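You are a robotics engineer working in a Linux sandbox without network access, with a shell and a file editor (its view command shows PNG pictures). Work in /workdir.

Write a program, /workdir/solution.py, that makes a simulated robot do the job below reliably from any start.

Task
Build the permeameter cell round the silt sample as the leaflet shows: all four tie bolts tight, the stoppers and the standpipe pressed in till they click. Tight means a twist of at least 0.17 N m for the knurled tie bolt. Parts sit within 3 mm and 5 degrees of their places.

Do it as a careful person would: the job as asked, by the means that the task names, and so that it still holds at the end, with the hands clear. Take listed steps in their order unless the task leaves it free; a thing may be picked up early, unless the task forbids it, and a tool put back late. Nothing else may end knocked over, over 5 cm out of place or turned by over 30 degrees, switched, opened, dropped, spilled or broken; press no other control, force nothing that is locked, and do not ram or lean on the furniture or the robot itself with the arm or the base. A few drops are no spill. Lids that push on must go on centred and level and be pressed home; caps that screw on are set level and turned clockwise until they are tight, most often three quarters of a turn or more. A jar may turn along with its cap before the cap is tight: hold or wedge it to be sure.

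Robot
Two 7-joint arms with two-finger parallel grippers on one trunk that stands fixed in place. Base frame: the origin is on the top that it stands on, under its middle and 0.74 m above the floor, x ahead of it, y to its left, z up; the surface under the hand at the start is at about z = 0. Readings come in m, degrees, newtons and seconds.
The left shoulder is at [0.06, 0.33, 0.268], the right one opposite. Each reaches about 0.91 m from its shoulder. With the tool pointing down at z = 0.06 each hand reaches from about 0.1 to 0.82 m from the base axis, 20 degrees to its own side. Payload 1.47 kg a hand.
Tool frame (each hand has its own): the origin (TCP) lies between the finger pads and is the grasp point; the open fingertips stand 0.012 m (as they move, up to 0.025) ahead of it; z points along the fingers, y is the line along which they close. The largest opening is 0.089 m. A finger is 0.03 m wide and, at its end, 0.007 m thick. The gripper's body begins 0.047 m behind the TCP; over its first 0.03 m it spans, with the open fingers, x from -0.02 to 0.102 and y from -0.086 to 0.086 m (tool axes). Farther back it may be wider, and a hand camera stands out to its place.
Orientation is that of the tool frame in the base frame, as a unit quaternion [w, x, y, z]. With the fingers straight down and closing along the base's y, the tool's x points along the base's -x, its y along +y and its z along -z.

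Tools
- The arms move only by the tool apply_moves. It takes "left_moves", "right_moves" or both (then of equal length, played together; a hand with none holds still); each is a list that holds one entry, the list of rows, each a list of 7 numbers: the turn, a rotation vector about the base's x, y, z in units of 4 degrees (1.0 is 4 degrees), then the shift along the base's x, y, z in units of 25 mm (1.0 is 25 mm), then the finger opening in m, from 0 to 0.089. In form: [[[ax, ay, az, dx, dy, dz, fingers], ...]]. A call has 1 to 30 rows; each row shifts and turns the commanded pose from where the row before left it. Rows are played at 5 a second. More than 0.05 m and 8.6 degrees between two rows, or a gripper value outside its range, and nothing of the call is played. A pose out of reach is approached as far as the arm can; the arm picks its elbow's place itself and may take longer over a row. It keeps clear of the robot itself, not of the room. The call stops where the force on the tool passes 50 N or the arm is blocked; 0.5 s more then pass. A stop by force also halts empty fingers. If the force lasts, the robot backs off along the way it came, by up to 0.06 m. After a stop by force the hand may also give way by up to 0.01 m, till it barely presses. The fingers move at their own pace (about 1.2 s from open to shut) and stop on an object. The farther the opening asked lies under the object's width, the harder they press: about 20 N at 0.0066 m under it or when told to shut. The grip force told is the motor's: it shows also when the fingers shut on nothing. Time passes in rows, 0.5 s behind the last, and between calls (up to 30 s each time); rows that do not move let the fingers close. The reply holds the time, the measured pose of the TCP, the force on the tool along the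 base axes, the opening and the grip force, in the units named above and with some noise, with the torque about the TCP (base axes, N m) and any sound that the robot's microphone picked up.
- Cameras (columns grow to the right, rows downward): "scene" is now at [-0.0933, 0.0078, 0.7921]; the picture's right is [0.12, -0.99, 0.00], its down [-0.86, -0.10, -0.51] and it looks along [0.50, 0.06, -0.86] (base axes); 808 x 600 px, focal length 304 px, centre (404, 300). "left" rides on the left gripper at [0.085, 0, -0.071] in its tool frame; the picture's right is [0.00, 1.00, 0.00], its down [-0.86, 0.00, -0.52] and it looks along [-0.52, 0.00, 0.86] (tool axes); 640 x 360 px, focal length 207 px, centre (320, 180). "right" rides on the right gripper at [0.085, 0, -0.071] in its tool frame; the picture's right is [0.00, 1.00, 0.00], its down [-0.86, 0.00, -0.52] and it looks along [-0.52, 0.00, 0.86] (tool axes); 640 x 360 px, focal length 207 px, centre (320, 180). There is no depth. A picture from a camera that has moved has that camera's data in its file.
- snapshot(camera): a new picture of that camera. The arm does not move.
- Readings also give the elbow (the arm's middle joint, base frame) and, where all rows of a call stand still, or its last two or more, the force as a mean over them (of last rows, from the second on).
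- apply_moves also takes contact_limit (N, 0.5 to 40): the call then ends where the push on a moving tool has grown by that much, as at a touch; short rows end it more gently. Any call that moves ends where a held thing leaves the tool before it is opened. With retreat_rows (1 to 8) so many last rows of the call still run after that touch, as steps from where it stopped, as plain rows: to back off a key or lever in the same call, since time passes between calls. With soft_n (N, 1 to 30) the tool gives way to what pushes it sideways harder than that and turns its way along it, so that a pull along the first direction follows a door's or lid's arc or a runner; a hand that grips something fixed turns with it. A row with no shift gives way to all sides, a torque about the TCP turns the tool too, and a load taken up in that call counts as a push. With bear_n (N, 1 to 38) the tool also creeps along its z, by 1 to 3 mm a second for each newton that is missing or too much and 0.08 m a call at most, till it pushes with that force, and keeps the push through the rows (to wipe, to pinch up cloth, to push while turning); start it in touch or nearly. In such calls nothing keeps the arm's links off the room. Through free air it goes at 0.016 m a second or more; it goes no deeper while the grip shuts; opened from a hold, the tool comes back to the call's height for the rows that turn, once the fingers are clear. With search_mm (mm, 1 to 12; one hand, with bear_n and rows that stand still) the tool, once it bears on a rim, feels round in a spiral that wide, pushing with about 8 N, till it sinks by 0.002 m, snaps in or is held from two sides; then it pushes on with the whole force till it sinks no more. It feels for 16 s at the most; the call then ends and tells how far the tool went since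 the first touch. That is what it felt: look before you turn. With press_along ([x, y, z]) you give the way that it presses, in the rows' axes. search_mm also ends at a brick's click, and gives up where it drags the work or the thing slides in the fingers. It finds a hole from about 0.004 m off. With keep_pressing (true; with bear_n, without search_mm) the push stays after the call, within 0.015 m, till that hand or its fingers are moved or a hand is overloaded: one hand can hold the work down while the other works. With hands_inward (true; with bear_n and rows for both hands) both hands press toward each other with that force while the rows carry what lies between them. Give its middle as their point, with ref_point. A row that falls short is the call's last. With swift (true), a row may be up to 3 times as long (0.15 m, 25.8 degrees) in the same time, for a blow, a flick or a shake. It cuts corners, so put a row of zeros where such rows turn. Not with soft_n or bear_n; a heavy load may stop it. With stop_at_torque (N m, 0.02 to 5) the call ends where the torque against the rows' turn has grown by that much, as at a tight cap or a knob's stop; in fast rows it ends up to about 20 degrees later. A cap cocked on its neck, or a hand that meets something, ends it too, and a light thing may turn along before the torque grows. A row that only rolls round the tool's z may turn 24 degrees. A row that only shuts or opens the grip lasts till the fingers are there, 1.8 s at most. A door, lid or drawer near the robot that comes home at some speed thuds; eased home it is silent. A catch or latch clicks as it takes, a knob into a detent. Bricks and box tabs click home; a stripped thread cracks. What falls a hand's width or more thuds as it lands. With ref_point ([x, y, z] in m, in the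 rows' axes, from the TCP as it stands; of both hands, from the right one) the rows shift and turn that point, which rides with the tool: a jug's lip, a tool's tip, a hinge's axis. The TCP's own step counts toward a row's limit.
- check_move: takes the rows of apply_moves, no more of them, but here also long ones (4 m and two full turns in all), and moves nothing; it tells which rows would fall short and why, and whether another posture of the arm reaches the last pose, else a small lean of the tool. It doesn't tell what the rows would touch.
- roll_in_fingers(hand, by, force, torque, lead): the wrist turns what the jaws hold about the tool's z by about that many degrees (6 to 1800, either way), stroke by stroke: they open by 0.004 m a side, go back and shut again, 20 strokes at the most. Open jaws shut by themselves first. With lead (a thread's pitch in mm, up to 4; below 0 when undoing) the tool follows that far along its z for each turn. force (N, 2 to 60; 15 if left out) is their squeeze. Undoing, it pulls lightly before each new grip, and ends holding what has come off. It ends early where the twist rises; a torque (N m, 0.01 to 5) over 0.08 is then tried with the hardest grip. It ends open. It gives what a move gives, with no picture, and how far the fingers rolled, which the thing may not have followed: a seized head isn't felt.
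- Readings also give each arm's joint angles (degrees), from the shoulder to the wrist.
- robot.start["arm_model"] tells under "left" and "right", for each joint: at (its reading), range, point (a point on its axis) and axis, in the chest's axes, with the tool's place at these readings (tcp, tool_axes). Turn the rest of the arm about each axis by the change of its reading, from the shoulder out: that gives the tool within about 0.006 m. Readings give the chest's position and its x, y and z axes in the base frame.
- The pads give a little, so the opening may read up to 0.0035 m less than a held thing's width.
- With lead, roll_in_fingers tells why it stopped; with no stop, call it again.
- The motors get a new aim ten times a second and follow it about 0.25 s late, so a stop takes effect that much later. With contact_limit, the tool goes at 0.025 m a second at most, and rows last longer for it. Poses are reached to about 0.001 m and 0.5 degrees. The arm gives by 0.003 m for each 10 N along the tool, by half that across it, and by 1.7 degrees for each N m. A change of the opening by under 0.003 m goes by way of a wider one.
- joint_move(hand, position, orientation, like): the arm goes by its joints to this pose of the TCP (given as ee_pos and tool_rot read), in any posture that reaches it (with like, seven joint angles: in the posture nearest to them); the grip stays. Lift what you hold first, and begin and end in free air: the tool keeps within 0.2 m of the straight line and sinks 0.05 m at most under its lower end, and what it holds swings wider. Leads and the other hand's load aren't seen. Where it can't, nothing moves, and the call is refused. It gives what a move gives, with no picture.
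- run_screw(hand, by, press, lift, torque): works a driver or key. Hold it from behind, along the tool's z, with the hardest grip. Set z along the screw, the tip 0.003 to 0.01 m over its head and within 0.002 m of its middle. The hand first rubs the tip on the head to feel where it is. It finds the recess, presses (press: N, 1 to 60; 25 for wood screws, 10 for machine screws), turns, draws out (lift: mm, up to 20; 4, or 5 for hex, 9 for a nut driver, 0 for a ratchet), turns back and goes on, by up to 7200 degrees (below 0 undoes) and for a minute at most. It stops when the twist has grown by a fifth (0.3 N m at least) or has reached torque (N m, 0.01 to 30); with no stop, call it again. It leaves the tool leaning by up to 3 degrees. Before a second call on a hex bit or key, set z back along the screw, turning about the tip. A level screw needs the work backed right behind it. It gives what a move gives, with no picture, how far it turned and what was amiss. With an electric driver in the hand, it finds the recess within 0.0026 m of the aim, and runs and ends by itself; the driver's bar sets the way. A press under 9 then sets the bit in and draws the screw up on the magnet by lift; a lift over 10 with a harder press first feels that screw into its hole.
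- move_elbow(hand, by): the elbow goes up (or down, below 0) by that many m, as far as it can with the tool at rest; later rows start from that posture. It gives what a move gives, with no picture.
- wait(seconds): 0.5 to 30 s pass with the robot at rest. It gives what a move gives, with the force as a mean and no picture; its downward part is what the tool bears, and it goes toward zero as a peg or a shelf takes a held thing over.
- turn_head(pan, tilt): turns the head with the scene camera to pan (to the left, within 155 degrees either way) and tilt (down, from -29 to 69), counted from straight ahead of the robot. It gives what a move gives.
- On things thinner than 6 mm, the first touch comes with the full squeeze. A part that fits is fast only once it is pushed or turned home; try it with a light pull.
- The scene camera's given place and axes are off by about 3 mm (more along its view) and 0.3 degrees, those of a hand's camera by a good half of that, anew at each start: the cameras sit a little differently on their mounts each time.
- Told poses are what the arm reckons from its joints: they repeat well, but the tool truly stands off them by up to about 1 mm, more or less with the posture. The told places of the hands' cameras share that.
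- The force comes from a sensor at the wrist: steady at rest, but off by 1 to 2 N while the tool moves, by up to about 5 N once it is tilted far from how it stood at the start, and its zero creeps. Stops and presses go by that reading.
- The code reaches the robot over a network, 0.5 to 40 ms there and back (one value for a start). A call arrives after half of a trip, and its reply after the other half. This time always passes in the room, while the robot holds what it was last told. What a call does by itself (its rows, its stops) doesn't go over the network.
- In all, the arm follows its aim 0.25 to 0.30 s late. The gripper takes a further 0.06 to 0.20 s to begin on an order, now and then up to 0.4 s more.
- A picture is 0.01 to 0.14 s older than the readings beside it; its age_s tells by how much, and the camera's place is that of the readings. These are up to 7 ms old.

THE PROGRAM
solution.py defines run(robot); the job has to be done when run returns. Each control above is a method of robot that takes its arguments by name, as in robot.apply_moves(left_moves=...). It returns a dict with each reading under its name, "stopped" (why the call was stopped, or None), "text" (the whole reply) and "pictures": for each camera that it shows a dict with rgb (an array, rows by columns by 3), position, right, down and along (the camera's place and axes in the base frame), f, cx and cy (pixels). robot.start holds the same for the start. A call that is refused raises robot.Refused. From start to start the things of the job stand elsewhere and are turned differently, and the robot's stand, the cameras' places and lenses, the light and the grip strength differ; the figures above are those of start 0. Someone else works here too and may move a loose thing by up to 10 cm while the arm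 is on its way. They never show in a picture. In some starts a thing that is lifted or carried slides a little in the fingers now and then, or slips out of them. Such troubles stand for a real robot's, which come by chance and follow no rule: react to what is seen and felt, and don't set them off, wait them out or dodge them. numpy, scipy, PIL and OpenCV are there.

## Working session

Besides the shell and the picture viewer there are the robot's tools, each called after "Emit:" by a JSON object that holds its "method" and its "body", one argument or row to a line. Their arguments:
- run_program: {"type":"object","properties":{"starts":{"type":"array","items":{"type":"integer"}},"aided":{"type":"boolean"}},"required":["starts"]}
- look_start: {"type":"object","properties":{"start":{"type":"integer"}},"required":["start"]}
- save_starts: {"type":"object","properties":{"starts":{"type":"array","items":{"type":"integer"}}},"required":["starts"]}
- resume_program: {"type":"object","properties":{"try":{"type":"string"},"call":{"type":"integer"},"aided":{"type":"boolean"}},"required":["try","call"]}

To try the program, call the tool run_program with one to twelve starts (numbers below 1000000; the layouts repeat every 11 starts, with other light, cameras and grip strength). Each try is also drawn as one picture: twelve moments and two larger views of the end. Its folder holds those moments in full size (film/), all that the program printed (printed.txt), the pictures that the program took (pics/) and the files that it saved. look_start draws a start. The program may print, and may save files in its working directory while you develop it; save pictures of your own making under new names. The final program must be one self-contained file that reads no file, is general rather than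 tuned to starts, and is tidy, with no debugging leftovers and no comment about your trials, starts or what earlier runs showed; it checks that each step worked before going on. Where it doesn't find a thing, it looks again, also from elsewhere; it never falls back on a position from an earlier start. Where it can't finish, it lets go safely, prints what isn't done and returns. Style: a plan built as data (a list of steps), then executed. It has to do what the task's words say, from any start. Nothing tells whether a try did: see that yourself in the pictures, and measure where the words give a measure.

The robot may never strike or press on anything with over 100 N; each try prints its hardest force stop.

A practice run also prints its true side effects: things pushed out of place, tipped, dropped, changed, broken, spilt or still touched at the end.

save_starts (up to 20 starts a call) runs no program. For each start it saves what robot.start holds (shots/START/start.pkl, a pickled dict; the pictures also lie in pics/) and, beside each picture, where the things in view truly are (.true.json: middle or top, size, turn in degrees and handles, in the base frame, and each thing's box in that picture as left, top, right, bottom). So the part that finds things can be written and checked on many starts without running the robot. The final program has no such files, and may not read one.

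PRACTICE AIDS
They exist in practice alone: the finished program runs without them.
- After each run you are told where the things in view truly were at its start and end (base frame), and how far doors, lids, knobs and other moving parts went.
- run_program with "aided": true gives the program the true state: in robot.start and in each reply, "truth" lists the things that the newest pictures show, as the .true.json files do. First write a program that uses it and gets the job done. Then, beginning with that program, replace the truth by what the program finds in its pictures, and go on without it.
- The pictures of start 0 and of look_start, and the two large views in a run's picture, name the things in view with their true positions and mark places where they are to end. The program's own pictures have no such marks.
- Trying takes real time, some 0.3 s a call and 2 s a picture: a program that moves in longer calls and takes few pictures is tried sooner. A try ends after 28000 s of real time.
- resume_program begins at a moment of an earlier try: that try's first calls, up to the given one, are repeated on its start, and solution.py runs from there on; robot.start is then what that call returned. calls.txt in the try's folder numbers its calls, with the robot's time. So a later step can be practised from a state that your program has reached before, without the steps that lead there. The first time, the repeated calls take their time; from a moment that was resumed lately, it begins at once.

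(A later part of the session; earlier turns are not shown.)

```bash
cd /workdir/dev; cat p1_vision.py | head -520
```

```text
"""Builds the permeameter cell as its leaflet shows.

Lengths are in mm and angles in degrees; a pose is a 4 x 4 matrix in the robot's base frame.
A part's frame has its origin under the part's middle, z up.  A hand's frame is its tool
frame turned over, so that z points up the fingers and an upright part lies square in it.
"""
from collections import Counter
from dataclasses import dataclass, replace
from functools import lru_cache
from itertools import chain, combinations, cycle, islice
from typing import Callable

import cv2
import numpy as np
from scipy.ndimage import gaussian_filter1d, maximum_filter1d
from scipy.optimize import least_squares
from scipy.spatial.transform import Rotation


class Trouble(Exception):
    """Something did not go as it should."""


# ---------------------------------------------------------------- poses

def pose_at(x=0.0, y=0.0, z=0.0, yaw=0.0, lean_x=0.0, lean_y=0.0):
    pose = np.eye(4)
    turn = Rotation.from_rotvec([lean_x, lean_y, 0], degrees=True) * Rotation.from_euler("z", yaw, degrees=True)
    pose[:3, :3], pose[:3, 3] = turn.as_matrix(), (x, y, z)
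    return pose


def numbers_of(pose, near_yaw=0.0):
    """The six arguments of pose_at for a pose, with the yaw nearest to near_yaw."""
    axis = np.cross([0, 0, 1], pose[:3, 2])
    lean = axis / max(np.linalg.norm(axis), 1e-12) * tilt_of(pose)
    flat = Rotation.from_rotvec(-lean, degrees=True).as_matrix() @ pose[:3, :3]
    yaw = np.degrees(np.arctan2(flat[1, 0], flat[0, 0]))
    return np.array([*pose[:3, 3], near_yaw + wrap(yaw - near_yaw), *lean[:2]])


def tilt_of(pose):
    return np.degrees(np.arccos(np.clip(pose[2, 2], -1, 1)))


def yaw_of(pose):
    return numbers_of(pose)[3]


def wrap(angle, period=360.0):
    return (angle + period / 2) % period - period / 2


def apply(pose, points):
    return np.asarray(points, float) @ pose[:3, :3].T + pose[:3, 3]


def upward(pose, height):
    """The pose of a part that is the same upside down, told so that its axis does not point down."""
    return pose if pose[2, 2] >= 0 else pose @ pose_at(z=height, lean_x=180)


def apart(a, b):
    """Level distance between two poses."""
    return float(np.linalg.norm(a[:2, 3] - b[:2, 3]))


def facing(pose, other):
    """The pose of a plate, or the same turned end for end, whichever is more like the other."""
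    return pose @ pose_at(yaw=180) if pose[:3, 0] @ other[:3, 0] < 0 else pose


inverse = np.linalg.inv


# ---------------------------------------------------------------- shapes

# What grows across an outline toward the part's inside, as weights of red, green, blue and roughness.
WARM, LIGHT, DARK = (1, 0, -1, 0), (0.6, 0.6, 0.6, 0), (-0.6, -0.6, -0.6, 0)
TEAL, RED, ROUGH, ANY = (-0.7, 1.4, -0.7, 0), (1, -1, 0, 0), (0, 0, 0, 1), (0, 0, 0, 0)


def against(cue):
    return tuple(-c for c in cue)


def arc(centre, radius, cue, middle=0.0, half=180.0):
    """Outline samples, a row each: point, direction (the inside is on its left) and cue."""
    count = int(np.clip(np.radians(2 * half) * radius / 2.5, 6, 48))
    a = np.radians(middle + half * ((np.arange(count) + 0.5) / count * 2 - 1))
    out = np.stack([np.cos(a), np.sin(a), 0 * a], 1)
    return np.hstack([centre + radius * out, np.cross([0, 0, 1], out), np.tile(cue, (count, 1))])


def line(a, b, cue, spacing=4.0):
    a, b = np.array(a, float), np.array(b, float)
    length = np.linalg.norm(b - a)
    count = max(2, int(length / spacing))
    points = a + ((np.arange(count) + 0.5) / count)[:, None] * (b - a)
    return np.hstack([points, np.tile([*(b - a) / length, *cue], (count, 1))])


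def bearing(eye, x=0.0, y=0.0):
    return np.degrees(np.arctan2(eye[1] - y, eye[0] - x))


def flanks(eye, radius, low, high, cue, x=0.0, y=0.0):
    """The two straight sides of an upright cylinder as the eye sees them."""
    reach = np.hypot(eye[0] - x, eye[1] - y)
    if reach < 1.5 * radius:
        return []
    half, sides = np.degrees(np.arccos(radius / reach)), []
    for sign, heights in ((1, (low, high)), (-1, (high, low))):
        a = np.radians(bearing(eye, x, y) + sign * half)
        sides.append(line(*[(x + radius * np.cos(a), y + radius * np.sin(a), z) for z in heights], cue))
    return sides


def drum(eye, radius, low, high, cue, x=0.0, y=0.0):
    """The whole outline of a cylinder, for an eye that is over its lower end."""
    near, reach = bearing(eye, x, y), np.hypot(eye[0] - x, eye[1] - y)
    half = np.degrees(np.arccos(min(1.0, radius / max(reach, 1e-6))))
    edges = flanks(eye, radius, low, high, cue, x, y)
    if eye[2] > high:
        edges.append(arc((x, y, high), radius, cue, near + 180, 175 - half))
    elif half > 15:
        edges.append(arc((x, y, high), radius, cue, near, half - 5) * np.repeat([1, -1, 1], [3, 3, 4]))
    if half > 15:
        edges.append(arc((x, y, low), radius, cue, near, half - 5))
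    return edges


def bore(eye, radius, low, high, cue, x=0.0, y=0.0):
    """The opening that shows through a hole, if any does."""
    near = bearing(eye, x, y)
    overlap = np.hypot(eye[0] - x, eye[1] - y) * (high - low) / (eye[2] - low) / (2 * radius)
    if overlap > 0.9 or eye[2] < high:
        return []
    half = np.degrees(np.arccos(overlap)) - 8
    return [arc((x, y, high), radius, against(cue), near, half),
            arc((x, y, low), radius, against(cue), near + 180, half)]


def slab(eye, half_x, half_y, low, high, cue):
    """The outline of a plate: the lower edge of a side that faces the eye, else the upper one."""
    corners = np.array([(half_x, -half_y), (half_x, half_y), (-half_x, half_y), (-half_x, -half_y)])
    edges = []
    for a, b in zip(corners, np.roll(corners, -1, 0)):
        z = low if np.dot(eye[:2] - (a + b) / 2, a + b) > 0 else high
        edges.append(line((*a, z), (*b, z), cue))
    return edges


def spots(z, *radii):
    """Points on a level face, for a test of its colour."""
    a = np.radians(np.arange(0, 360, 30))
    return np.vstack([np.stack([r * np.cos(a), r * np.sin(a), z + 0 * a], 1) for r in radii])


@dataclass(frozen=True, eq=False)
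class Solid:
    """An upright cylinder (half_y is None) or a box, in the frame of a pose."""
    pose: np.ndarray
    low: float
    high: float
    half_x: float
    half_y: float = None

    @property
    def top(self):
        x, y, z, origin = self.pose[2]
        return origin + z * self.high + np.hypot(x * self.half_x, y * (self.half_y or self.half_x))

    def gap(self, points):
        """How far points lie outside; below zero inside."""
        p = apply(inverse(self.pose), points)
        if self.half_y is None:
            sides = [np.hypot(p[..., 0], p[..., 1]) - self.half_x]
        else:
            sides = [abs(p[..., 0]) - self.half_x, abs(p[..., 1]) - self.half_y]
        out = np.stack(sides + [np.maximum(self.low - p[..., 2], p[..., 2] - self.high)])
        return np.linalg.norm(np.maximum(out, 0), axis=0) + np.minimum(out.max(0), 0)

    def faces(self):
        """Points that cover its two ends."""
        spans = [np.linspace(-half, half, 2 + int(half / 6)) for half in (self.half_x, self.half_y or self.half_x)]
        return apply(self.pose, [(x, y, z) for x in spans[0] for y in spans[1] for z in (self.low, self.high)])

    def moved(self, pose):
        return Solid(pose @ self.pose, self.low, self.high, self.half_x, self.half_y)


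def solid(low, high, half_x, half_y=None, x=0.0, y=0.0):
    return Solid(pose_at(x, y), low, high, half_x, half_y)


# ---------------------------------------------------------------- the kit

CORNERS = [(46, 34), (-46, -34), (-46, 34), (46, -34)]      # crosswise, as bolts are tightened
PORT_PITCH = 24
TRAY_FLOOR = 4


@dataclass(frozen=True, eq=False)
class Part:
    name: str
    outline: Callable       # eye in the part's frame -> outline samples
    solids: tuple
    colour: str = None      # the class of colour that its face shows ...
    face: np.ndarray = None  # ... at these points
    stored_at: float = TRAY_FLOOR  # height of its origin in the tray
    width: float = 0.0      # between the fingers
    tips: float = 0.0       # height of the fingertips over its origin in a grip
    squeeze: float = 7.0    # how far under the width the fingers are told to shut
    room: float = 12.0      # how far over the width they open round it
    aside: float = 0.0      # how far off its axis the part is taken
    lean: float = 0.0       # how far the hand leans as it takes it
    feeler: float = 4.0     # the opening at which the fingertips meet its top
    anywhere: Callable = None   # its outline in any posture and on any ground, where that is another
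    reversible: bool = False    # whether it is the same upside down

    @property
    def height(self):
        return max(s.high for s in self.solids)

    @property
    def radius(self):
        return max(np.hypot(s.half_x, s.half_y or 0) for s in self.solids)

    @property
    def astray(self):
        """The part as it shows out of its place."""
        return replace(self, outline=self.anywhere, colour=None) if self.anywhere else self

    def middle(self, pose):
        return apply(pose, (0, 0, self.height / 2))

    def resting(self, tilt, toward):
        """Its pose when it leans so far toward a bearing, with its middle over the origin and its foot on that level."""
        height = self.radius * np.sin(np.radians(tilt)) + self.height / 2 * np.cos(np.radians(tilt))
        return pose_at(z=height, yaw=toward) @ pose_at(lean_y=tilt) @ pose_at(z=-self.height / 2)

    def samples(self, eye):
        if self.reversible and eye[2] < self.height / 2:
            over = pose_at(z=self.height, lean_x=180)
            samples = self.samples(apply(over, eye))
            return np.hstack([apply(over, samples[:, :3]), samples[:, 3:6] @ over[:3, :3], samples[:, 6:]])
        return np.vstack(self.outline(eye))

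    def body(self, pose):
        return [s.moved(pose) for s in self.solids]


def base_outline(eye):
    return [edge for x, y in CORNERS for edge in drum(eye, 8.7, 20.5, 32.7, WARM, x, y)]


def ring_outline(eye):
    return [arc((0, 0, 55.7), 27, ANY)] + bore(eye, 22.8, 52, 55.7, against(WARM))


def ring_anywhere(eye):
    return drum(eye, 27, 0.3, 55.7, ANY) + bore(eye, 22.8, 52, 55.7, ANY)


def collar_outline(eye, cue=LIGHT):
    return drum(eye, 29.1, 0, 43.6, cue) + bore(eye, 23, 0, 43.6, cue)


def head_outline(eye):
    holes = [edge for x, y in CORNERS for edge in bore(eye, 5.6, 4.3, 14.4, TEAL, x, y)]
    return slab(eye, 57.4, 45.5, 4.3, 14.4, TEAL) + holes + [arc((k * PORT_PITCH, 0, 35.7), 7.1, WARM) for k in (-1, 0, 1)]


BASE = Part("base", base_outline, (solid(0, 20, 75, 58), solid(0, 18, 98, 8),
                                   *[solid(20, 33, 9, x=x, y=y) for x, y in CORNERS]), stored_at=0)
STONE = Part("porous stone", lambda eye: drum(eye, 22, 0.4, 12.3, WARM), (solid(0, 13, 22),),
             "stone", spots(13, 8, 17), width=44, tips=2.5, squeeze=5, feeler=30, reversible=True)
GASKET = Part("rubber gasket", lambda eye: drum(eye, 29.1, 0.4, 4.6, DARK) + bore(eye, 22.8, 0.4, 4.6, DARK),
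              (solid(0, 5, 29),), "black", spots(5, 26), stored_at=12, width=11.7, tips=-3.5, squeeze=5,
              room=7, aside=23.1, feeler=49, reversible=True)
RING = Part("sample ring", ring_outline, (solid(0, 56, 27),), "silt", spots(52, 6, 14), width=53.9, tips=26,
            feeler=46, anywhere=ring_anywhere, reversible=True)
SPRING = Part("cell spring", lambda eye: drum(eye, 16.7, 0.5, 33.3, LIGHT), (solid(0, 34, 17),),
              width=34.1, tips=8, squeeze=4, feeler=25, anywhere=lambda eye: drum(eye, 16.7, 0.5, 33.3, ROUGH),
              reversible=True)
COLLAR = Part("cell collar", collar_outline, (solid(0, 44, 29),), width=58, tips=16, feeler=48,
              anywhere=lambda eye: collar_outline(eye, ANY), reversible=True)
HEAD = Part("head plate", head_outline, (solid(4, 14.5, 58, 46), solid(14, 27, 31, 11), solid(27, 36, 31, 7)),
            width=22, tips=17.5)
BUSH = Part("bolt bush", lambda eye: drum(eye, 9.5, 6, 13, LIGHT) + [arc((0, 0, 12.3), 3.2, DARK)],
            (solid(0, 13, 9.5),), "white", spots(13, 7), stored_at=6, width=18.7, tips=6.7, squeeze=5)
BOLT = Part("tie bolt", lambda eye: drum(eye, 12.3, 135.5, 147.8, DARK),
            (solid(135, 148, 12.5), solid(127, 135, 7), solid(0, 127, 2.5)),
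            "black", spots(148, 4, 9), width=24.9, tips=133, lean=12)
STOPPER = Part("stopper", lambda eye: drum(eye, 6.6, 9.3, 25, RED), (solid(0, 25, 6.5),),
               "red", spots(25, 3.5), stored_at=8, width=14.1, tips=11, room=8)
PIPE = Part("standpipe", lambda eye: drum(eye, 7.1, 9.2, 23.6, WARM) + flanks(eye, 6, 30, 100, ANY),
            (solid(0, 148, 7),), "warm", spots(17, 3), stored_at=8, width=12, tips=100)


# ---------------------------------------------------------------- pictures

class View:
    """A picture, white-balanced, with its camera; mount corrects the camera's told place."""

    def __init__(self, picture, mount=np.zeros(6), blocks=()):
        self.picture, self.blocks = picture, list(blocks)
        self.focal, self.centre = picture["f"], np.array([picture["cx"], picture["cy"]])
        self.set_mount(mount)
        rgb = np.asarray(picture["rgb"], np.float32)
        some = rgb[::4, ::4].reshape(-1, 3)
        pale = some[(np.ptp(some, axis=1) < 0.22 * some.max(1)) & (some.max(1) < 250) & (some.min(1) > 90)]
        cast = np.median(pale / pale.mean(1, keepdims=True), axis=0) if len(pale) > 50 else np.ones(3)
        grey, speck = rgb.mean(2), cv2.getStructuringElement(cv2.MORPH_ELLIPSE, (5, 5))
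        roughness = cv2.morphologyEx(grey, cv2.MORPH_CLOSE, speck) - cv2.morphologyEx(grey, cv2.MORPH_OPEN, speck)
        self.image = np.dstack([rgb / cast.astype(np.float32), np.minimum(1.5 * roughness, 50)])
        self.white = float(np.percentile(some.mean(1), 92))

    def set_mount(self, mount):
        told = np.array([self.picture[k] for k in ("right", "down", "along")], float)
        self.eye = 1000 * np.asarray(self.picture["position"], float) + mount[:3] @ told
        self.axes = Rotation.from_rotvec(mount[3:], degrees=True).as_matrix().T @ told

    def project(self, points):
        p = (points - self.eye) @ self.axes.T
        return p[..., :2] / np.maximum(p[..., 2:], 1.0) * self.focal + self.centre

    def on_level(self, pixels, z):
        """The points at height z that the pixels show; nan where they look upward."""
        flat = (np.asarray(pixels, float) - self.centre) / self.focal
        rays = np.concatenate([flat, np.ones_like(flat[..., :1])], -1) @ self.axes
        return self.eye + rays * (z - self.eye[2]) / np.where(rays[..., 2:] < -0.05, rays[..., 2:], np.nan)

    def read(self, pixels, image=None):
        image = self.image if image is None else image
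        flat = pixels.reshape(-1, 2).astype(np.float32) - 0.5
        padded = np.pad(flat, ((0, -len(flat) % 1024), (0, 0))).reshape(-1, 1024, 2)
        values = cv2.remap(image, padded, None, cv2.INTER_LINEAR, borderMode=cv2.BORDER_REPLICATE)
        return values.reshape(-1, *image.shape[2:])[:len(flat)].reshape(*pixels.shape[:-1], *image.shape[2:])

    def in_frame(self, pixels):
        return ((pixels > 3) & (pixels < np.array(self.image.shape[1::-1]) - 3)).all(-1)

    def sees(self, points, blocks=()):
        """Which points are in the picture and behind neither the fingers nor the given solids."""
        seen = self.in_frame(self.project(points))
        rays = self.eye - points
        rays /= np.linalg.norm(rays, axis=1, keepdims=True)
        way = points[:, None] + np.arange(2.0, np.linalg.norm(self.eye - points, axis=1).max() - 30, 3.0)[:, None] * rays[:, None]
        for block in [*self.blocks, *blocks]:
            seen &= block.gap(way).min(1, initial=np.inf) > 0.3
        return seen

    @lru_cache(64)
    def mask(self, colour):
        """The pixels of a class of colour."""
        r, g, b, _ = np.moveaxis(cv2.GaussianBlur(self.image, (0, 0), 1.5 if colour == "stone" else 0.6), 2, 0) + 2
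        light, warmth = (r + g + b) / 3 / self.white, (r - b) / (r + b)
        tests = {
            "brass": lambda: (warmth > 0.2) & (g > 0.6 * r) & (g - b > 0.8 * (r - g)),
            "warm": lambda: (warmth > 0.04) & (g > 0.6 * r),
            "stone": lambda: (warmth > 0.025) & (warmth < 0.22) & (light > 0.4),
            "silt": lambda: (warmth > 0.14) & (g > 0.55 * r) & (g - b < 1.4 * (r - g)) & (light < 0.75),
            "black": lambda: (light < 0.42) & (abs(warmth) < 0.17) & (abs(r - g) < 0.2 * g),
            "white": lambda: (light > 0.6) & (abs(warmth) < 0.12),
            "red": lambda: (r > 1.6 * g) & (r > 1.5 * b),
            "teal": lambda: (g > 1.45 * r) & (g > 0.85 * b),
            "blue": lambda: (warmth < -0.17) & (b > 1.2 * g),
        }
        return tests[colour]().astype(np.float32)

    @lru_cache(64)
    def trays(self):
        """The pixels within the outlines of the blue trays."""
        filled = np.zeros(self.image.shape[:2], np.float32)
        for contour in cv2.findContours(self.mask("blue").astype(np.uint8), cv2.RETR_EXTERNAL, cv2.CHAIN_APPROX_SIMPLE)[0]:
            if cv2.contourArea(contour) > 1500:
                cv2.fillConvexPoly(filled, cv2.convexHull(contour), 1.0)
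        return filled

    def shows_colour(self, part, pose, blocks=()):
        """The share of the part's face that has its colour."""
        if part.colour is None:
            return 1.0
        points = apply(pose, part.face)
        points = points[self.sees(points, blocks)]
        return float(self.read(self.project(points), self.mask(part.colour)).mean()) if len(points) else 0.5

    def normals(self, points, directions):
        """The pixels of outline points, and the outline's outward normals there."""
        pixels = self.project(points)
        along = self.project(points + 0.1 * directions) - pixels
        along /= np.maximum(np.linalg.norm(along, axis=-1, keepdims=True), 1e-9)
        return pixels, np.stack([-along[..., 1], along[..., 0]], -1)

    def edges(self, pixels, normals, cues, window):
        """For each outline point: how far out along its normal an edge lies, and how strong it is."""
        steps = np.arange(-window - 2, window + 2.01, 0.25)
        sideways = normals[:, None, None, ::-1] * [1, -1] * np.array([-1.0, 0, 1])[:, None]
        strips = self.read(pixels[:, None, None] + steps[:, None, None] * normals[:, None, None] + sideways)
        slope = -4 * gaussian_filter1d(strips.mean(2), 2.0, axis=1, order=1)[:, 8:-8]
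        slope, steps = contrast(slope, cues[:, None]), steps[8:-8]
        best = np.clip(np.argmax(slope * np.exp(-0.5 * (steps / window) ** 2), 1), 1, len(steps) - 2)
        before, peak, after = (slope[np.arange(len(best)), best + k] for k in (-1, 0, 1))
        nudge = np.clip(0.5 * (before - after) / np.minimum(before - 2 * peak + after, -1e-6), -1, 1)
        return steps[best] + 0.25 * nudge, peak

    @lru_cache(12)
    def edge_maps(self, cue, spread):
        """For each of 16 ways that an outline may face: how much of an edge of that kind is near each pixel."""
        soft = cv2.GaussianBlur(self.image, (0, 0), 1.0)
        soft[..., :3] += 3.5 * (not any(cue)) * (soft[..., :3] - soft[..., :3].mean(2, keepdims=True))      # faint tints count
        by_row, by_column = np.gradient(-2.5 * soft, axis=(0, 1))
        steps = [contrast(np.float32(np.cos(a)) * by_column + np.float32(np.sin(a)) * by_row, np.float32(cue))
                 for a in np.arange(16) * np.pi / 8]
        steps = np.maximum(steps - (not any(cue)) * 1.5 * np.roll(steps, 4, 0), 0)
        maps = np.array([cv2.dilate(step / (step + 6), np.ones((spread, spread))) for step in steps], np.float32)
        maps[:, [0, -1]] = maps[:, :, [0, -1]] = 0.2
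        return maps

    def agreement(self, points, directions, cues, blur=0.8):
        """How well outline points (..., n, 3) lie on edges of their kind, from -1 to 1 for each."""
        pixels, normals = self.normals(points, directions)
        soft = cv2.GaussianBlur(self.image, (0, 0), blur)
        step = contrast(self.read(pixels - blur * normals, soft) - self.read(pixels + blur * normals, soft), cues)
        return step / (abs(step) + 8) * self.in_frame(pixels)


def contrast(change, cues):
    return np.where(cues.any(-1), (change * cues).sum(-1), np.linalg.norm(change[..., :3], axis=-1))


# ---------------------------------------------------------------- finding and fitting

ON_LEVEL = (20, 20, 0.15, 0, 0, 0)      # spreads, as the arguments of pose_at: a round part that stands
TURNING = (20, 20, 0.15, 20, 0, 0)      # a plate that lies flat
IN_HAND = (2, 0.5, 2, 0, 0, 2)          # a part between the fingers


@dataclass
class Fit:
    pose: np.ndarray
    match: float            # the share of the visible outline that lies on an edge
    seen: float             # the share of the outline that is visible


def match_outline(view, part, pose, window, blocks=()):
    """The part's visible outline points, with the edge pixel, normal and weight found for each."""
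    samples = part.samples(apply(inverse(pose), view.eye))
    seen = view.sees(apply(pose, samples[:, :3]), blocks)
    samples = samples[seen]
    if len(samples) < 6:
        return None
    pixels, normals = view.normals(apply(pose, samples[:, :3]), samples[:, 3:6] @ pose[:3, :3].T)
    offset, strength = view.edges(pixels, normals, samples[:, 6:], window)
    weight = np.clip((strength - 1.5) / 4, 0, 1)
    return samples[:, :3], pixels + offset[:, None] * normals, normals, weight, seen.mean()


def misses(view, pose, matches):
    points, pixels, normals = matches[:3]
    return ((view.project(apply(pose, points)) - pixels) * normals).sum(1)


def fit(views, part, guess, spread, blocks=(), windows=(3.0, 2.0, 1.5), pivot=0.0):
    """Moves a guessed pose till the part's outline lies on the pictures' edges.

    spread is how far each of the six numbers may be off, in the guess's frame and about a
    point that lies pivot up the part's axis.
    """
    spread = np.array(spread, float)
    free, change = np.flatnonzero(spread), np.zeros(6)

    def posed(numbers):
        return guess @ pose_at(z=pivot) @ pose_at(*numbers) @ pose_at(z=-pivot)

    def missed(numbers):
        return np.concatenate([misses(view, posed(numbers), m) for view, m in matches])

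    for window in windows:
        matches = [(view, m) for view in views if (m := match_outline(view, part, posed(change), window, blocks))]
        if not matches:
            return Fit(guess, 0.0, 0.0)
        miss, strength = missed(change), np.concatenate([m[3] for _, m in matches])
        slopes = np.stack([missed(change + 0.1 * np.eye(6)[k]) - miss for k in free], 1) / 0.1
        step, prior = np.zeros(len(free)), (0.8 / spread[free]) ** 2
        for scale in np.geomspace(window, 0.4, 6):
            weight = strength / (1 + ((miss + slopes @ step) / scale) ** 2)
            step = -np.linalg.solve(slopes.T @ (weight[:, None] * slopes) + np.diag(prior),
                                    slopes.T @ (weight * miss) + prior * change[free])
        change[free] += step
    match = np.mean(strength * (abs(miss + slopes @ step) < 0.9))
    return Fit(posed(change), float(match), sum(m[4] for _, m in matches) / len(views))


def slide_of(view, part, pose):
    """How far below a pose a held part shows."""
    fits = [fit([view], part, pose @ pose_at(z=-down), (0.25, 0.25, 1.5, 0, 0, 0), windows=(2.0, 1.5)) for down in (0, 3, 6, 9)]
    best = max(fits, key=lambda f: f.match + 0.13 * (f is fits[0]))
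    return -(inverse(pose) @ best.pose)[2, 3]


def find_round(view, part, places, most=6):
    """Which of some places a round part may stand at, as fits, best first."""
    places = places[view.in_frame(view.project(places + [0, 0, part.height / 2]))]
    share = np.ones(len(places))
    if part.colour and len(places):
        mask = view.mask(part.colour)
        places = places[view.read(view.project(places[:, None] + part.face[::4]), mask).mean(1) > 0.45]
        if len(places):
            share = view.read(view.project(places[:, None] + part.face), mask).mean(1)
    if not len(places):
        return []
    score, to_eye = np.zeros(len(places)), view.eye - places
    distance = np.hypot(to_eye[:, 0], to_eye[:, 1])
    band = (distance // 25).astype(int)
    for k in np.unique(band):
        these = band == k
        samples = part.samples((25 * k + 12.5, 0, to_eye[0, 2]))[::2]
```

```bash
cd /workdir/dev; sed -n 520,700p p1_vision.py; cat p2_arm.py
```

```text
        samples = part.samples((25 * k + 12.5, 0, to_eye[0, 2]))[::2]
        ahead = to_eye[these] * [1, 1, 0] / np.maximum(distance[these, None], 1e-6)
        axes = np.stack([ahead, np.cross([0, 0, 1], ahead), np.tile([0, 0, 1.0], (len(ahead), 1))], 1)
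        score[these] = view.agreement(places[these, None] + samples[:, :3] @ axes, samples[:, 3:6] @ axes,
                                      samples[:, 6:]).mean(1) * share[these]
    fits = []
    while len(fits) < most and score.max() > 0.12:
        place = places[np.argmax(score)]
        score[np.linalg.norm(places - place, axis=1) < 1.2 * part.radius] = 0
        fits.append(fit([view], part, pose_at(*place), ON_LEVEL, windows=(2.0, 1.5)))
    return sorted(fits, key=lambda f: -f.match)


def votes(view, part, posture, places, spread):
    """How well a part shows in a posture, shifted to each of some places that lie close together."""
    pose, origins = pose_at(*places.mean(0)) @ posture, np.float32((places - view.eye) @ view.axes.T)

    def pixels_of(points):
        p = origins[:, None] + np.float32(apply(posture, points) @ view.axes.T)
        scale = float(view.focal) / np.maximum(p[..., 2], 1)
        return [np.clip(p[..., k] * scale + float(view.centre[k]), 0, view.image.shape[1 - k] - 1).astype(int) for k in (1, 0)]

    samples = part.samples(apply(inverse(pose), view.eye))[::2]
    normals, cue = view.normals(apply(pose, samples[:, :3]), samples[:, 3:6] @ pose[:3, :3].T)[1], samples[0, 6:]
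    ways = np.round(np.arctan2(normals[:, 1], normals[:, 0]) * 8 / np.pi).astype(int) + 8 * (samples[:, 6:] != cue).any(1)
    score = view.edge_maps(tuple(cue), spread)[ways % 16, *pixels_of(samples[:, :3])].mean(1)
    return score * (0.4 + 0.6 * view.mask(part.colour)[*pixels_of(part.face)].mean(1)) if part.colour else score


def likely_postures(views, part, places, most):
    """The poses, resting on one of some places, that a round part most looks to be in."""
    tiles = places[:, :2] // 90 @ [1, 1000]
    postures = [part.resting(tilt, toward) for tilt, step in ((0, 360), (15, 60), (30, 36), (45, 30), (68, 30), (90, 15))
                for toward in range(0, 180 if tilt == 90 and part.reversible else 360, step)]
    scores = np.zeros((len(postures), len(places)))
    for tile in np.unique(tiles):
        scores[:, tiles == tile] = [sum(votes(v, part, p, places[tiles == tile], 3) for v in views) for p in postures]
    middles, axes = places + np.array([part.middle(p) for p in postures])[:, None], np.array(postures)[:, :3, 2]
    for _ in range(most if len(places) else 0):
        best = np.unravel_index(scores.argmax(), scores.shape)
        near, alike = np.linalg.norm(middles - middles[best], axis=2) < 12, abs(axes @ axes[best[0]]) > 0.9
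        scores *= np.where(near, 0.93 * ~alike[:, None], 1)
        yield pose_at(*places[best[1]]) @ postures[best[0]]


def clearness(views, part, pose):
    return np.mean([votes(view, part, pose, np.zeros((1, 3)), 1) for view in views])


def find_astray(views, part, places, known, guesses=10):
    """Where a part is, whether it stands, leans or lies: pairs of score and pose, best first."""
    if part is HEAD:
        poses = [fit(views, part, found.pose, (8, 8, 8, 5, 12, 12), known, (8.0, 6.0, 4.0, 3.0, 2.0, 1.5), 10).pose
                 for view in views for z in (TRAY_FLOOR, 25) for found in find_head(view, z)]
    else:
        poses = [fit(views, part.astray, guess, (4, 4, 4, 0, 12, 12), known, (3.0, 2.5, 2.0, 1.5), part.height / 2).pose
                 for guess in likely_postures(views, part.astray, places, guesses)]
    hits = [(clearness(views, part.astray, pose), upward(pose, part.height) if part.reversible else pose) for pose in poses]
    return sorted(hits, key=lambda hit: -hit[0])


def levelled(views, part, pose, known):
    """The pose in which a part stands on the bench or in its tray, where that fits about as well as the given one."""
    top = apply(pose, (0, 0, part.height))
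    level = min((0, TRAY_FLOOR, part.stored_at), key=lambda z: abs(z + part.height - top[2]) - 0.7 * (z == part.stored_at))
    spread = TURNING if part is HEAD else ON_LEVEL
    found = fit(views, part.astray, pose_at(*top[:2], level, yaw_of(pose)), spread, known).pose
    standing = pose_at(*found[:2, 3], level, yaw_of(found))
    scores = [clearness(views, part.astray, p) for p in (standing, pose)]
    note("levelled", scores, level, top, tilt_of(pose))
    return standing if scores[0] > scores[1] - 0.05 else pose


def grid(around, reach, heights, step):
    span = np.arange(-reach, reach + step / 2, step)
    return np.stack(np.meshgrid(around[0] + span, around[1] + span, list(heights)), -1).reshape(-1, 3)


def blobs(view, colour, z, least_area):
    """The outlines, on the level z, of the patches of a colour that are at least so large."""
    contours, _ = cv2.findContours(view.mask(colour).astype(np.uint8), cv2.RETR_EXTERNAL, cv2.CHAIN_APPROX_NONE)
    outlines = [view.on_level(c[:, 0] + 0.5, z)[:, :2].astype(np.float32) for c in contours]
    return [o for o in outlines if np.isfinite(o).all() and cv2.contourArea(o) >= least_area]


def find_base(view, blocks=()):
    """The base, told by its four brass sockets; None if it does not show."""
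    centres = [o.mean(0) for o in blobs(view, "brass", 27, 60) if cv2.contourArea(o) < 900]
    guesses = []
    for a, b in combinations(centres, 2):
        if abs(np.linalg.norm(b - a) - 2 * np.hypot(*CORNERS[0])) < 8:
            for x, y in CORNERS[1:3]:
                guess = pose_at(*(a + b) / 2, 0, bearing(b - a) - bearing((x, y)))
                sockets = apply(guess, [(*c, 0) for c in CORNERS])[:, None, :2]
                if (np.linalg.norm(sockets - np.array(centres), axis=2).min(1) < 8).sum() >= 3:
                    guesses.append(guess)
    best = max((fit([view], BASE, g, TURNING, blocks, (4.0, 2.5, 1.5)) for g in guesses), key=lambda f: f.match, default=None)
    return best if best and best.match > 0.5 else None


def find_head(view, z):
    """The head plate, told by its colour, as fits, best first."""
    fits = []
    for outline in blobs(view, "teal", z + 16, 5000):
        centre, sides, turn = cv2.minAreaRect(outline)
        if max(sides) < 170:
            guess = pose_at(*centre, z, turn + (90 if sides[0] < sides[1] else 0))
            fits.append(fit([view], HEAD, guess, TURNING, windows=(8.0, 5.0, 3.0, 2.0, 1.5)))
    return sorted(fits, key=lambda f: -f.match)


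def calibrate(views):
    """The camera's mount and the base's pose that agree best with views of the base from several sides."""
    fits = [find_base(view) for view in views]
    if not all(fits):
        raise Trouble("the base does not show in every view")
    first = fits[0].pose
    poses = [fit([v], BASE, facing(f.pose, first), (20, 20, 5, 20, 0, 0)).pose for v, f in zip(views, fits)]
    matches = [match_outline(v, BASE, pose, 1.5) for v, pose in zip(views, poses)]
    spread = np.array([2, 2, 4, 0.2, 0.2, 0.2])

    def residuals(x):
        for view in views:
            view.set_mount(x[:6])
        pose = pose_at(x[6], x[7], 0, x[8])
        return np.concatenate([misses(v, pose, m) * m[3] for v, m in zip(views, matches)] + [2.0 * x[:6] / spread])

    best = least_squares(residuals, np.r_[np.zeros(6), first[:2, 3], yaw_of(first)], loss="soft_l1", f_scale=0.5).x
    base = pose_at(best[6], best[7], 0, best[8])
    if np.median(abs(residuals(best))) > 0.5 or any(apart(fit([v], BASE, base, TURNING).pose, base) > 1 for v in views):
        raise Trouble("the views of the base do not agree")
    return best[:6], base


def evidence(views, part, pose, blocks):
    """How well the views bear out a part at a pose, from 0 to 1, and its pose by their mean."""
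    scores, weights, places = [], [], []
    for view in views:
        found = fit([view], part, pose, (2, 2, 0.15, 2 * (part is HEAD), 0, 0), blocks, (2.0, 1.5))
        if found.seen > 0.3:
            scores.append(found.match * (apart(found.pose, pose) < 5) * view.shows_colour(part, found.pose, blocks))
            weights.append(found.seen / np.linalg.norm(view.eye - pose[:3, 3]) ** 2)
            places.append(found.pose[:2, 3])
    if not np.any(scores):
        return 0.0, pose
    mean = np.average(places, axis=0, weights=np.multiply(weights, scores))
    return np.average(scores, weights=weights) * min(1.0, 0.5 + 0.25 * len(scores)), pose_at(*mean, pose[2, 3], yaw_of(pose))


def search(views, part, heights, around, reach, known, in_tray=False):
    """Where, within reach of a point and clear of the known solids, the views show a part.

    Returns pairs of score and pose, best first.
    """
    places = grid(around, reach, [TRAY_FLOOR], 1.5)
    if in_tray:
        for view in views:
            pixels = view.project(places)
            places = places[(view.read(pixels, view.trays()) > 0.5) | ~view.in_frame(pixels)]
    guesses = []
    for z in heights:
        free = places * [1, 1, 0]
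        for other in known:
            if other.top > z + 2:
                free = free[other.gap(free + [0, 0, other.top]) > part.radius / 2]
        for view in views:
            for found in find_head(view, z) if part is HEAD else find_round(view, part, free + [0, 0, z]):
                pose = pose_at(*found.pose[:2, 3], z, yaw_of(found.pose))
                if found.match > 0.3 and all(np.linalg.norm(pose - g) > 1.5 for g in guesses):
                    guesses.append(pose)
    found = []
    for score, pose in sorted((evidence(views, part, g, known) for g in guesses), key=lambda e: -e[0]):
        if all(apart(pose, other) > 1.5 * part.radius for _, other in found):
            found.append((score, pose))
    return found


# ---------------------------------------------------------------- the arms

WIDE_OPEN = 89.0
CAMERA_AT, CAMERA_ALONG = np.array([-85.0, 0, 71]), np.array([0.518, 0, -0.855])     # in the hand's frame
WRIST_AT = (0, 0, 250)
EASY_REACH = (330, 620)         # how far out from its shoulder an arm works at ease


def tips_ahead(opening):
    """How far the fingertips stand ahead of the TCP."""
    return np.sqrt(55 ** 2 - (opening / 2 - 9) ** 2) - 30


def hand_shell(opening):
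    """Points on the undersides and flanks of the fingers, the gripper, its camera and the wrist."""
    tip, pad = -tips_ahead(opening), opening / 2
    knuckle = 52 + 0.39 * opening
    levels = [(tip, 15, pad, pad + 7), (tip + 10, 15, pad, pad + 13), (tip + 38, 15, pad, pad + 20),
              (tip + 54, 18, pad, pad + 35), (55, 20, 0, knuckle), (47, 24, 0, 52), (100, 32, 0, 52),
              (165, 45, 0, 45), (220, 60, 0, 60)]
    points = [(x, sign * y, z) for z, half, inner, outer in levels for sign in (1, -1)
              for x in np.linspace(-half, half, 7) for y in np.linspace(inner, outer, 2 + int((outer - inner) / 8))]
    return np.array(points + [(x, y, 60) for x in range(-110, -20, 10) for y in (-18, -6, 6, 18)])


def fingers(opening):
    """The fingers as solids that hide things from the hand's camera."""
    tip = -tips_ahead(opening)
    return [solid(tip + low, 60, 16, thick / 2 + 0.6, y=sign * (opening + thick) / 2)
            for sign in (1, -1) for low, thick in ((-1, 7), (9, 14), (40, 36))] + [solid(45, 80, 26, 55)]


def shifted(numbers, x=0.0, y=0.0, z=0.0):
    return numbers + [x, y, z, 0, 0, 0]


class Arm:
    """One arm: its commanded pose as six numbers, its latest readings and its camera."""

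    def __init__(self, robot, side):
        self.robot, self.side, self.reply = robot, side, robot.start
        self.mount, self.opening, self.clicked = np.zeros(6), WIDE_OPEN, False
        self.shoulder = 1000 * np.array(robot.start["arm_model"][side]["point"][0][:2])
        yaw = yaw_of(self.pose)
        self.mid_wrist = yaw - self.wrist_angle
        self.home_yaw = self.mid_wrist + wrap(180 - self.mid_wrist)     # camera on the far side
        self.aim = numbers_of(self.pose, yaw)

    def reading(self, name):
        return np.array(self.reply[f"{self.side}_{name}"], float)

    @property
    def pose(self):
        pose = pose_at(*1000 * self.reading("ee_pos"))
        pose[:3, :3] = Rotation.from_quat(np.roll(self.reading("tool_rot"), -1)).as_matrix() * [-1, 1, -1]
        return pose

    @property
    def width(self):
        return 1000 * float(self.reading("gripper_width"))

    @property
    def wrist_angle(self):
        """The last joint's angle, counted like the hand's yaw."""
        return self.reading("joint angles")[-1] * self.robot.start["arm_model"][self.side]["axis"][-1][2]

    @property
    def is_wound(self):
        """Whether the elbow, which wanders as the arm works, has left its place over the line to the hand."""
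        return abs(self.reading("joint angles")[2]) > 40 or abs(self.reading("joint angles")[4]) > 45

    def strain(self, hand):
        """The level step that would bring the wrist of a hand within easy reach."""
        out = apply(pose_at(*hand), WRIST_AT)[:2] - self.shoulder
        return out * (np.clip(np.linalg.norm(out), *EASY_REACH) / np.linalg.norm(out) - 1)

    def unwind(self, place):
        """Goes by the joints to a place, with the hand at its home yaw and the elbow over the line to it."""
        _, shoulder, upper, elbow, lower, wrist, _ = self.reading("joint angles")
        turn = -bearing(place, *self.shoulder)
        like = [turn, shoulder * np.cos(np.radians(upper)), 0, elbow, 0, wrist * np.cos(np.radians(lower)), turn]
        tool = Rotation.from_matrix(pose_at(yaw=self.home_yaw)[:3, :3] * [-1, 1, -1])
        self.reply = self.robot.joint_move(hand=self.side, position=(place / 1000).tolist(),
                                           orientation=np.roll(tool.as_quat(), 1).tolist(), like=np.array(like).tolist())
        self.take_stock()

    def rows_to(self, goal, pace=40.0):
        change = goal - self.aim
        lean = np.hypot(*change[4:])
        only_rolls = np.hypot(*change[:2]) + lean < 1e-6 and abs(change[2]) < 2
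        turns = abs(change[3]) / 23.5 if only_rolls else (abs(change[3]) + lean) / 8
        count = int(np.ceil(max(1, np.linalg.norm(change[:3]) / pace, turns)))
        way = [pose_at(*(self.aim + change * k / count)) for k in range(count + 1)]
        self.aim = np.array(goal, float)
        return [[*Rotation.from_matrix(b[:3, :3] @ a[:3, :3].T).as_rotvec(degrees=True) / 4,
                 *(b[:3, 3] - a[:3, 3]) / 25, self.opening / 1000] for a, b in zip(way, way[1:])]

    def rows_at_rest(self, count=1, opening=None):
        self.opening = self.opening if opening is None else float(np.clip(opening, 0, WIDE_OPEN))
        return count * [[0, 0, 0, 0, 0, 0, self.opening / 1000]]

    def play(self, rows, **options):
        """Plays rows; returns why they were stopped, if they were."""
        rows = np.array(rows, float).tolist()
        for first in range(0, len(rows), 30):
            self.reply = self.robot.apply_moves(**{f"{self.side}_moves": [rows[first:first + 30]]}, **options)
            self.clicked |= any(sound in str(self.reply.get("heard")) for sound in ("snap", "click"))
            if self.reply["stopped"]:
                break
        return self.reply["stopped"]

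    def take_stock(self, trust=1.0):
        """Brings the commanded pose up to date with the measured one; returns how far they differed."""
        off = numbers_of(self.pose, self.mid_wrist + self.wrist_angle) - self.aim
        self.aim += off * np.where(abs(off) > 1.2, 1.0, np.array([1, 1, 1, 1, 0.3, 0.3]) * trust)
        self.mid_wrist = self.aim[3] - self.wrist_angle
        return np.linalg.norm(off[:3])

    def move(self, *goals, pace=40.0, still=0, opening=None):
        """Goes through free air by way of the goals; a new opening is taken on after the first."""
        rows = self.rows_to(goals[0], pace) + self.rows_at_rest(len(goals) > 1, opening)
        for goal in goals[1:-1]:
            rows += self.rows_to(goal, pace)
        if len(goals) > 1:
            rows += self.rows_at_rest(len(goals) > 2) + self.rows_to(goals[-1], pace)
        stopped = self.play(rows + self.rows_at_rest(still))
        if self.take_stock(1.0 if stopped else 0.4) > 12 or stopped:
            raise Trouble(f"the {self.side} hand did not arrive ({stopped or 'out of reach'})")

    def align(self, goal, point):
        """Goes to the goal, and corrects till a point of the hand's frame stands where the goal puts it."""
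        wanted = apply(pose_at(*goal), point)
        self.move(goal)
        for _ in range(2):
            miss = (wanted - apply(self.pose, point))[:2]
            if np.linalg.norm(miss) > 0.55:
                self.move(shifted(self.aim, *0.65 * miss))      # short moves overshoot

    def feel(self, down, limit):
        """Goes down so far, or till something pushes back; returns whether something did."""
        stopped = self.play(self.rows_to(shifted(self.aim, z=-down), 5.0), contact_limit=limit)
        if stopped:
            self.take_stock()
        return bool(stopped)

    def bear(self, force, **options):
        """Pushes along the fingers with a force."""
        self.play(self.rows_at_rest(4), bear_n=force, **options)
        self.take_stock()

    def set_opening(self, opening):
        self.play(self.rows_at_rest(1, opening))

    def view(self):
        picture = self.robot.snapshot(camera=self.side)["pictures"][self.side]
        return View(picture, self.mount, [f.moved(self.pose) for f in fingers(self.width)])
```

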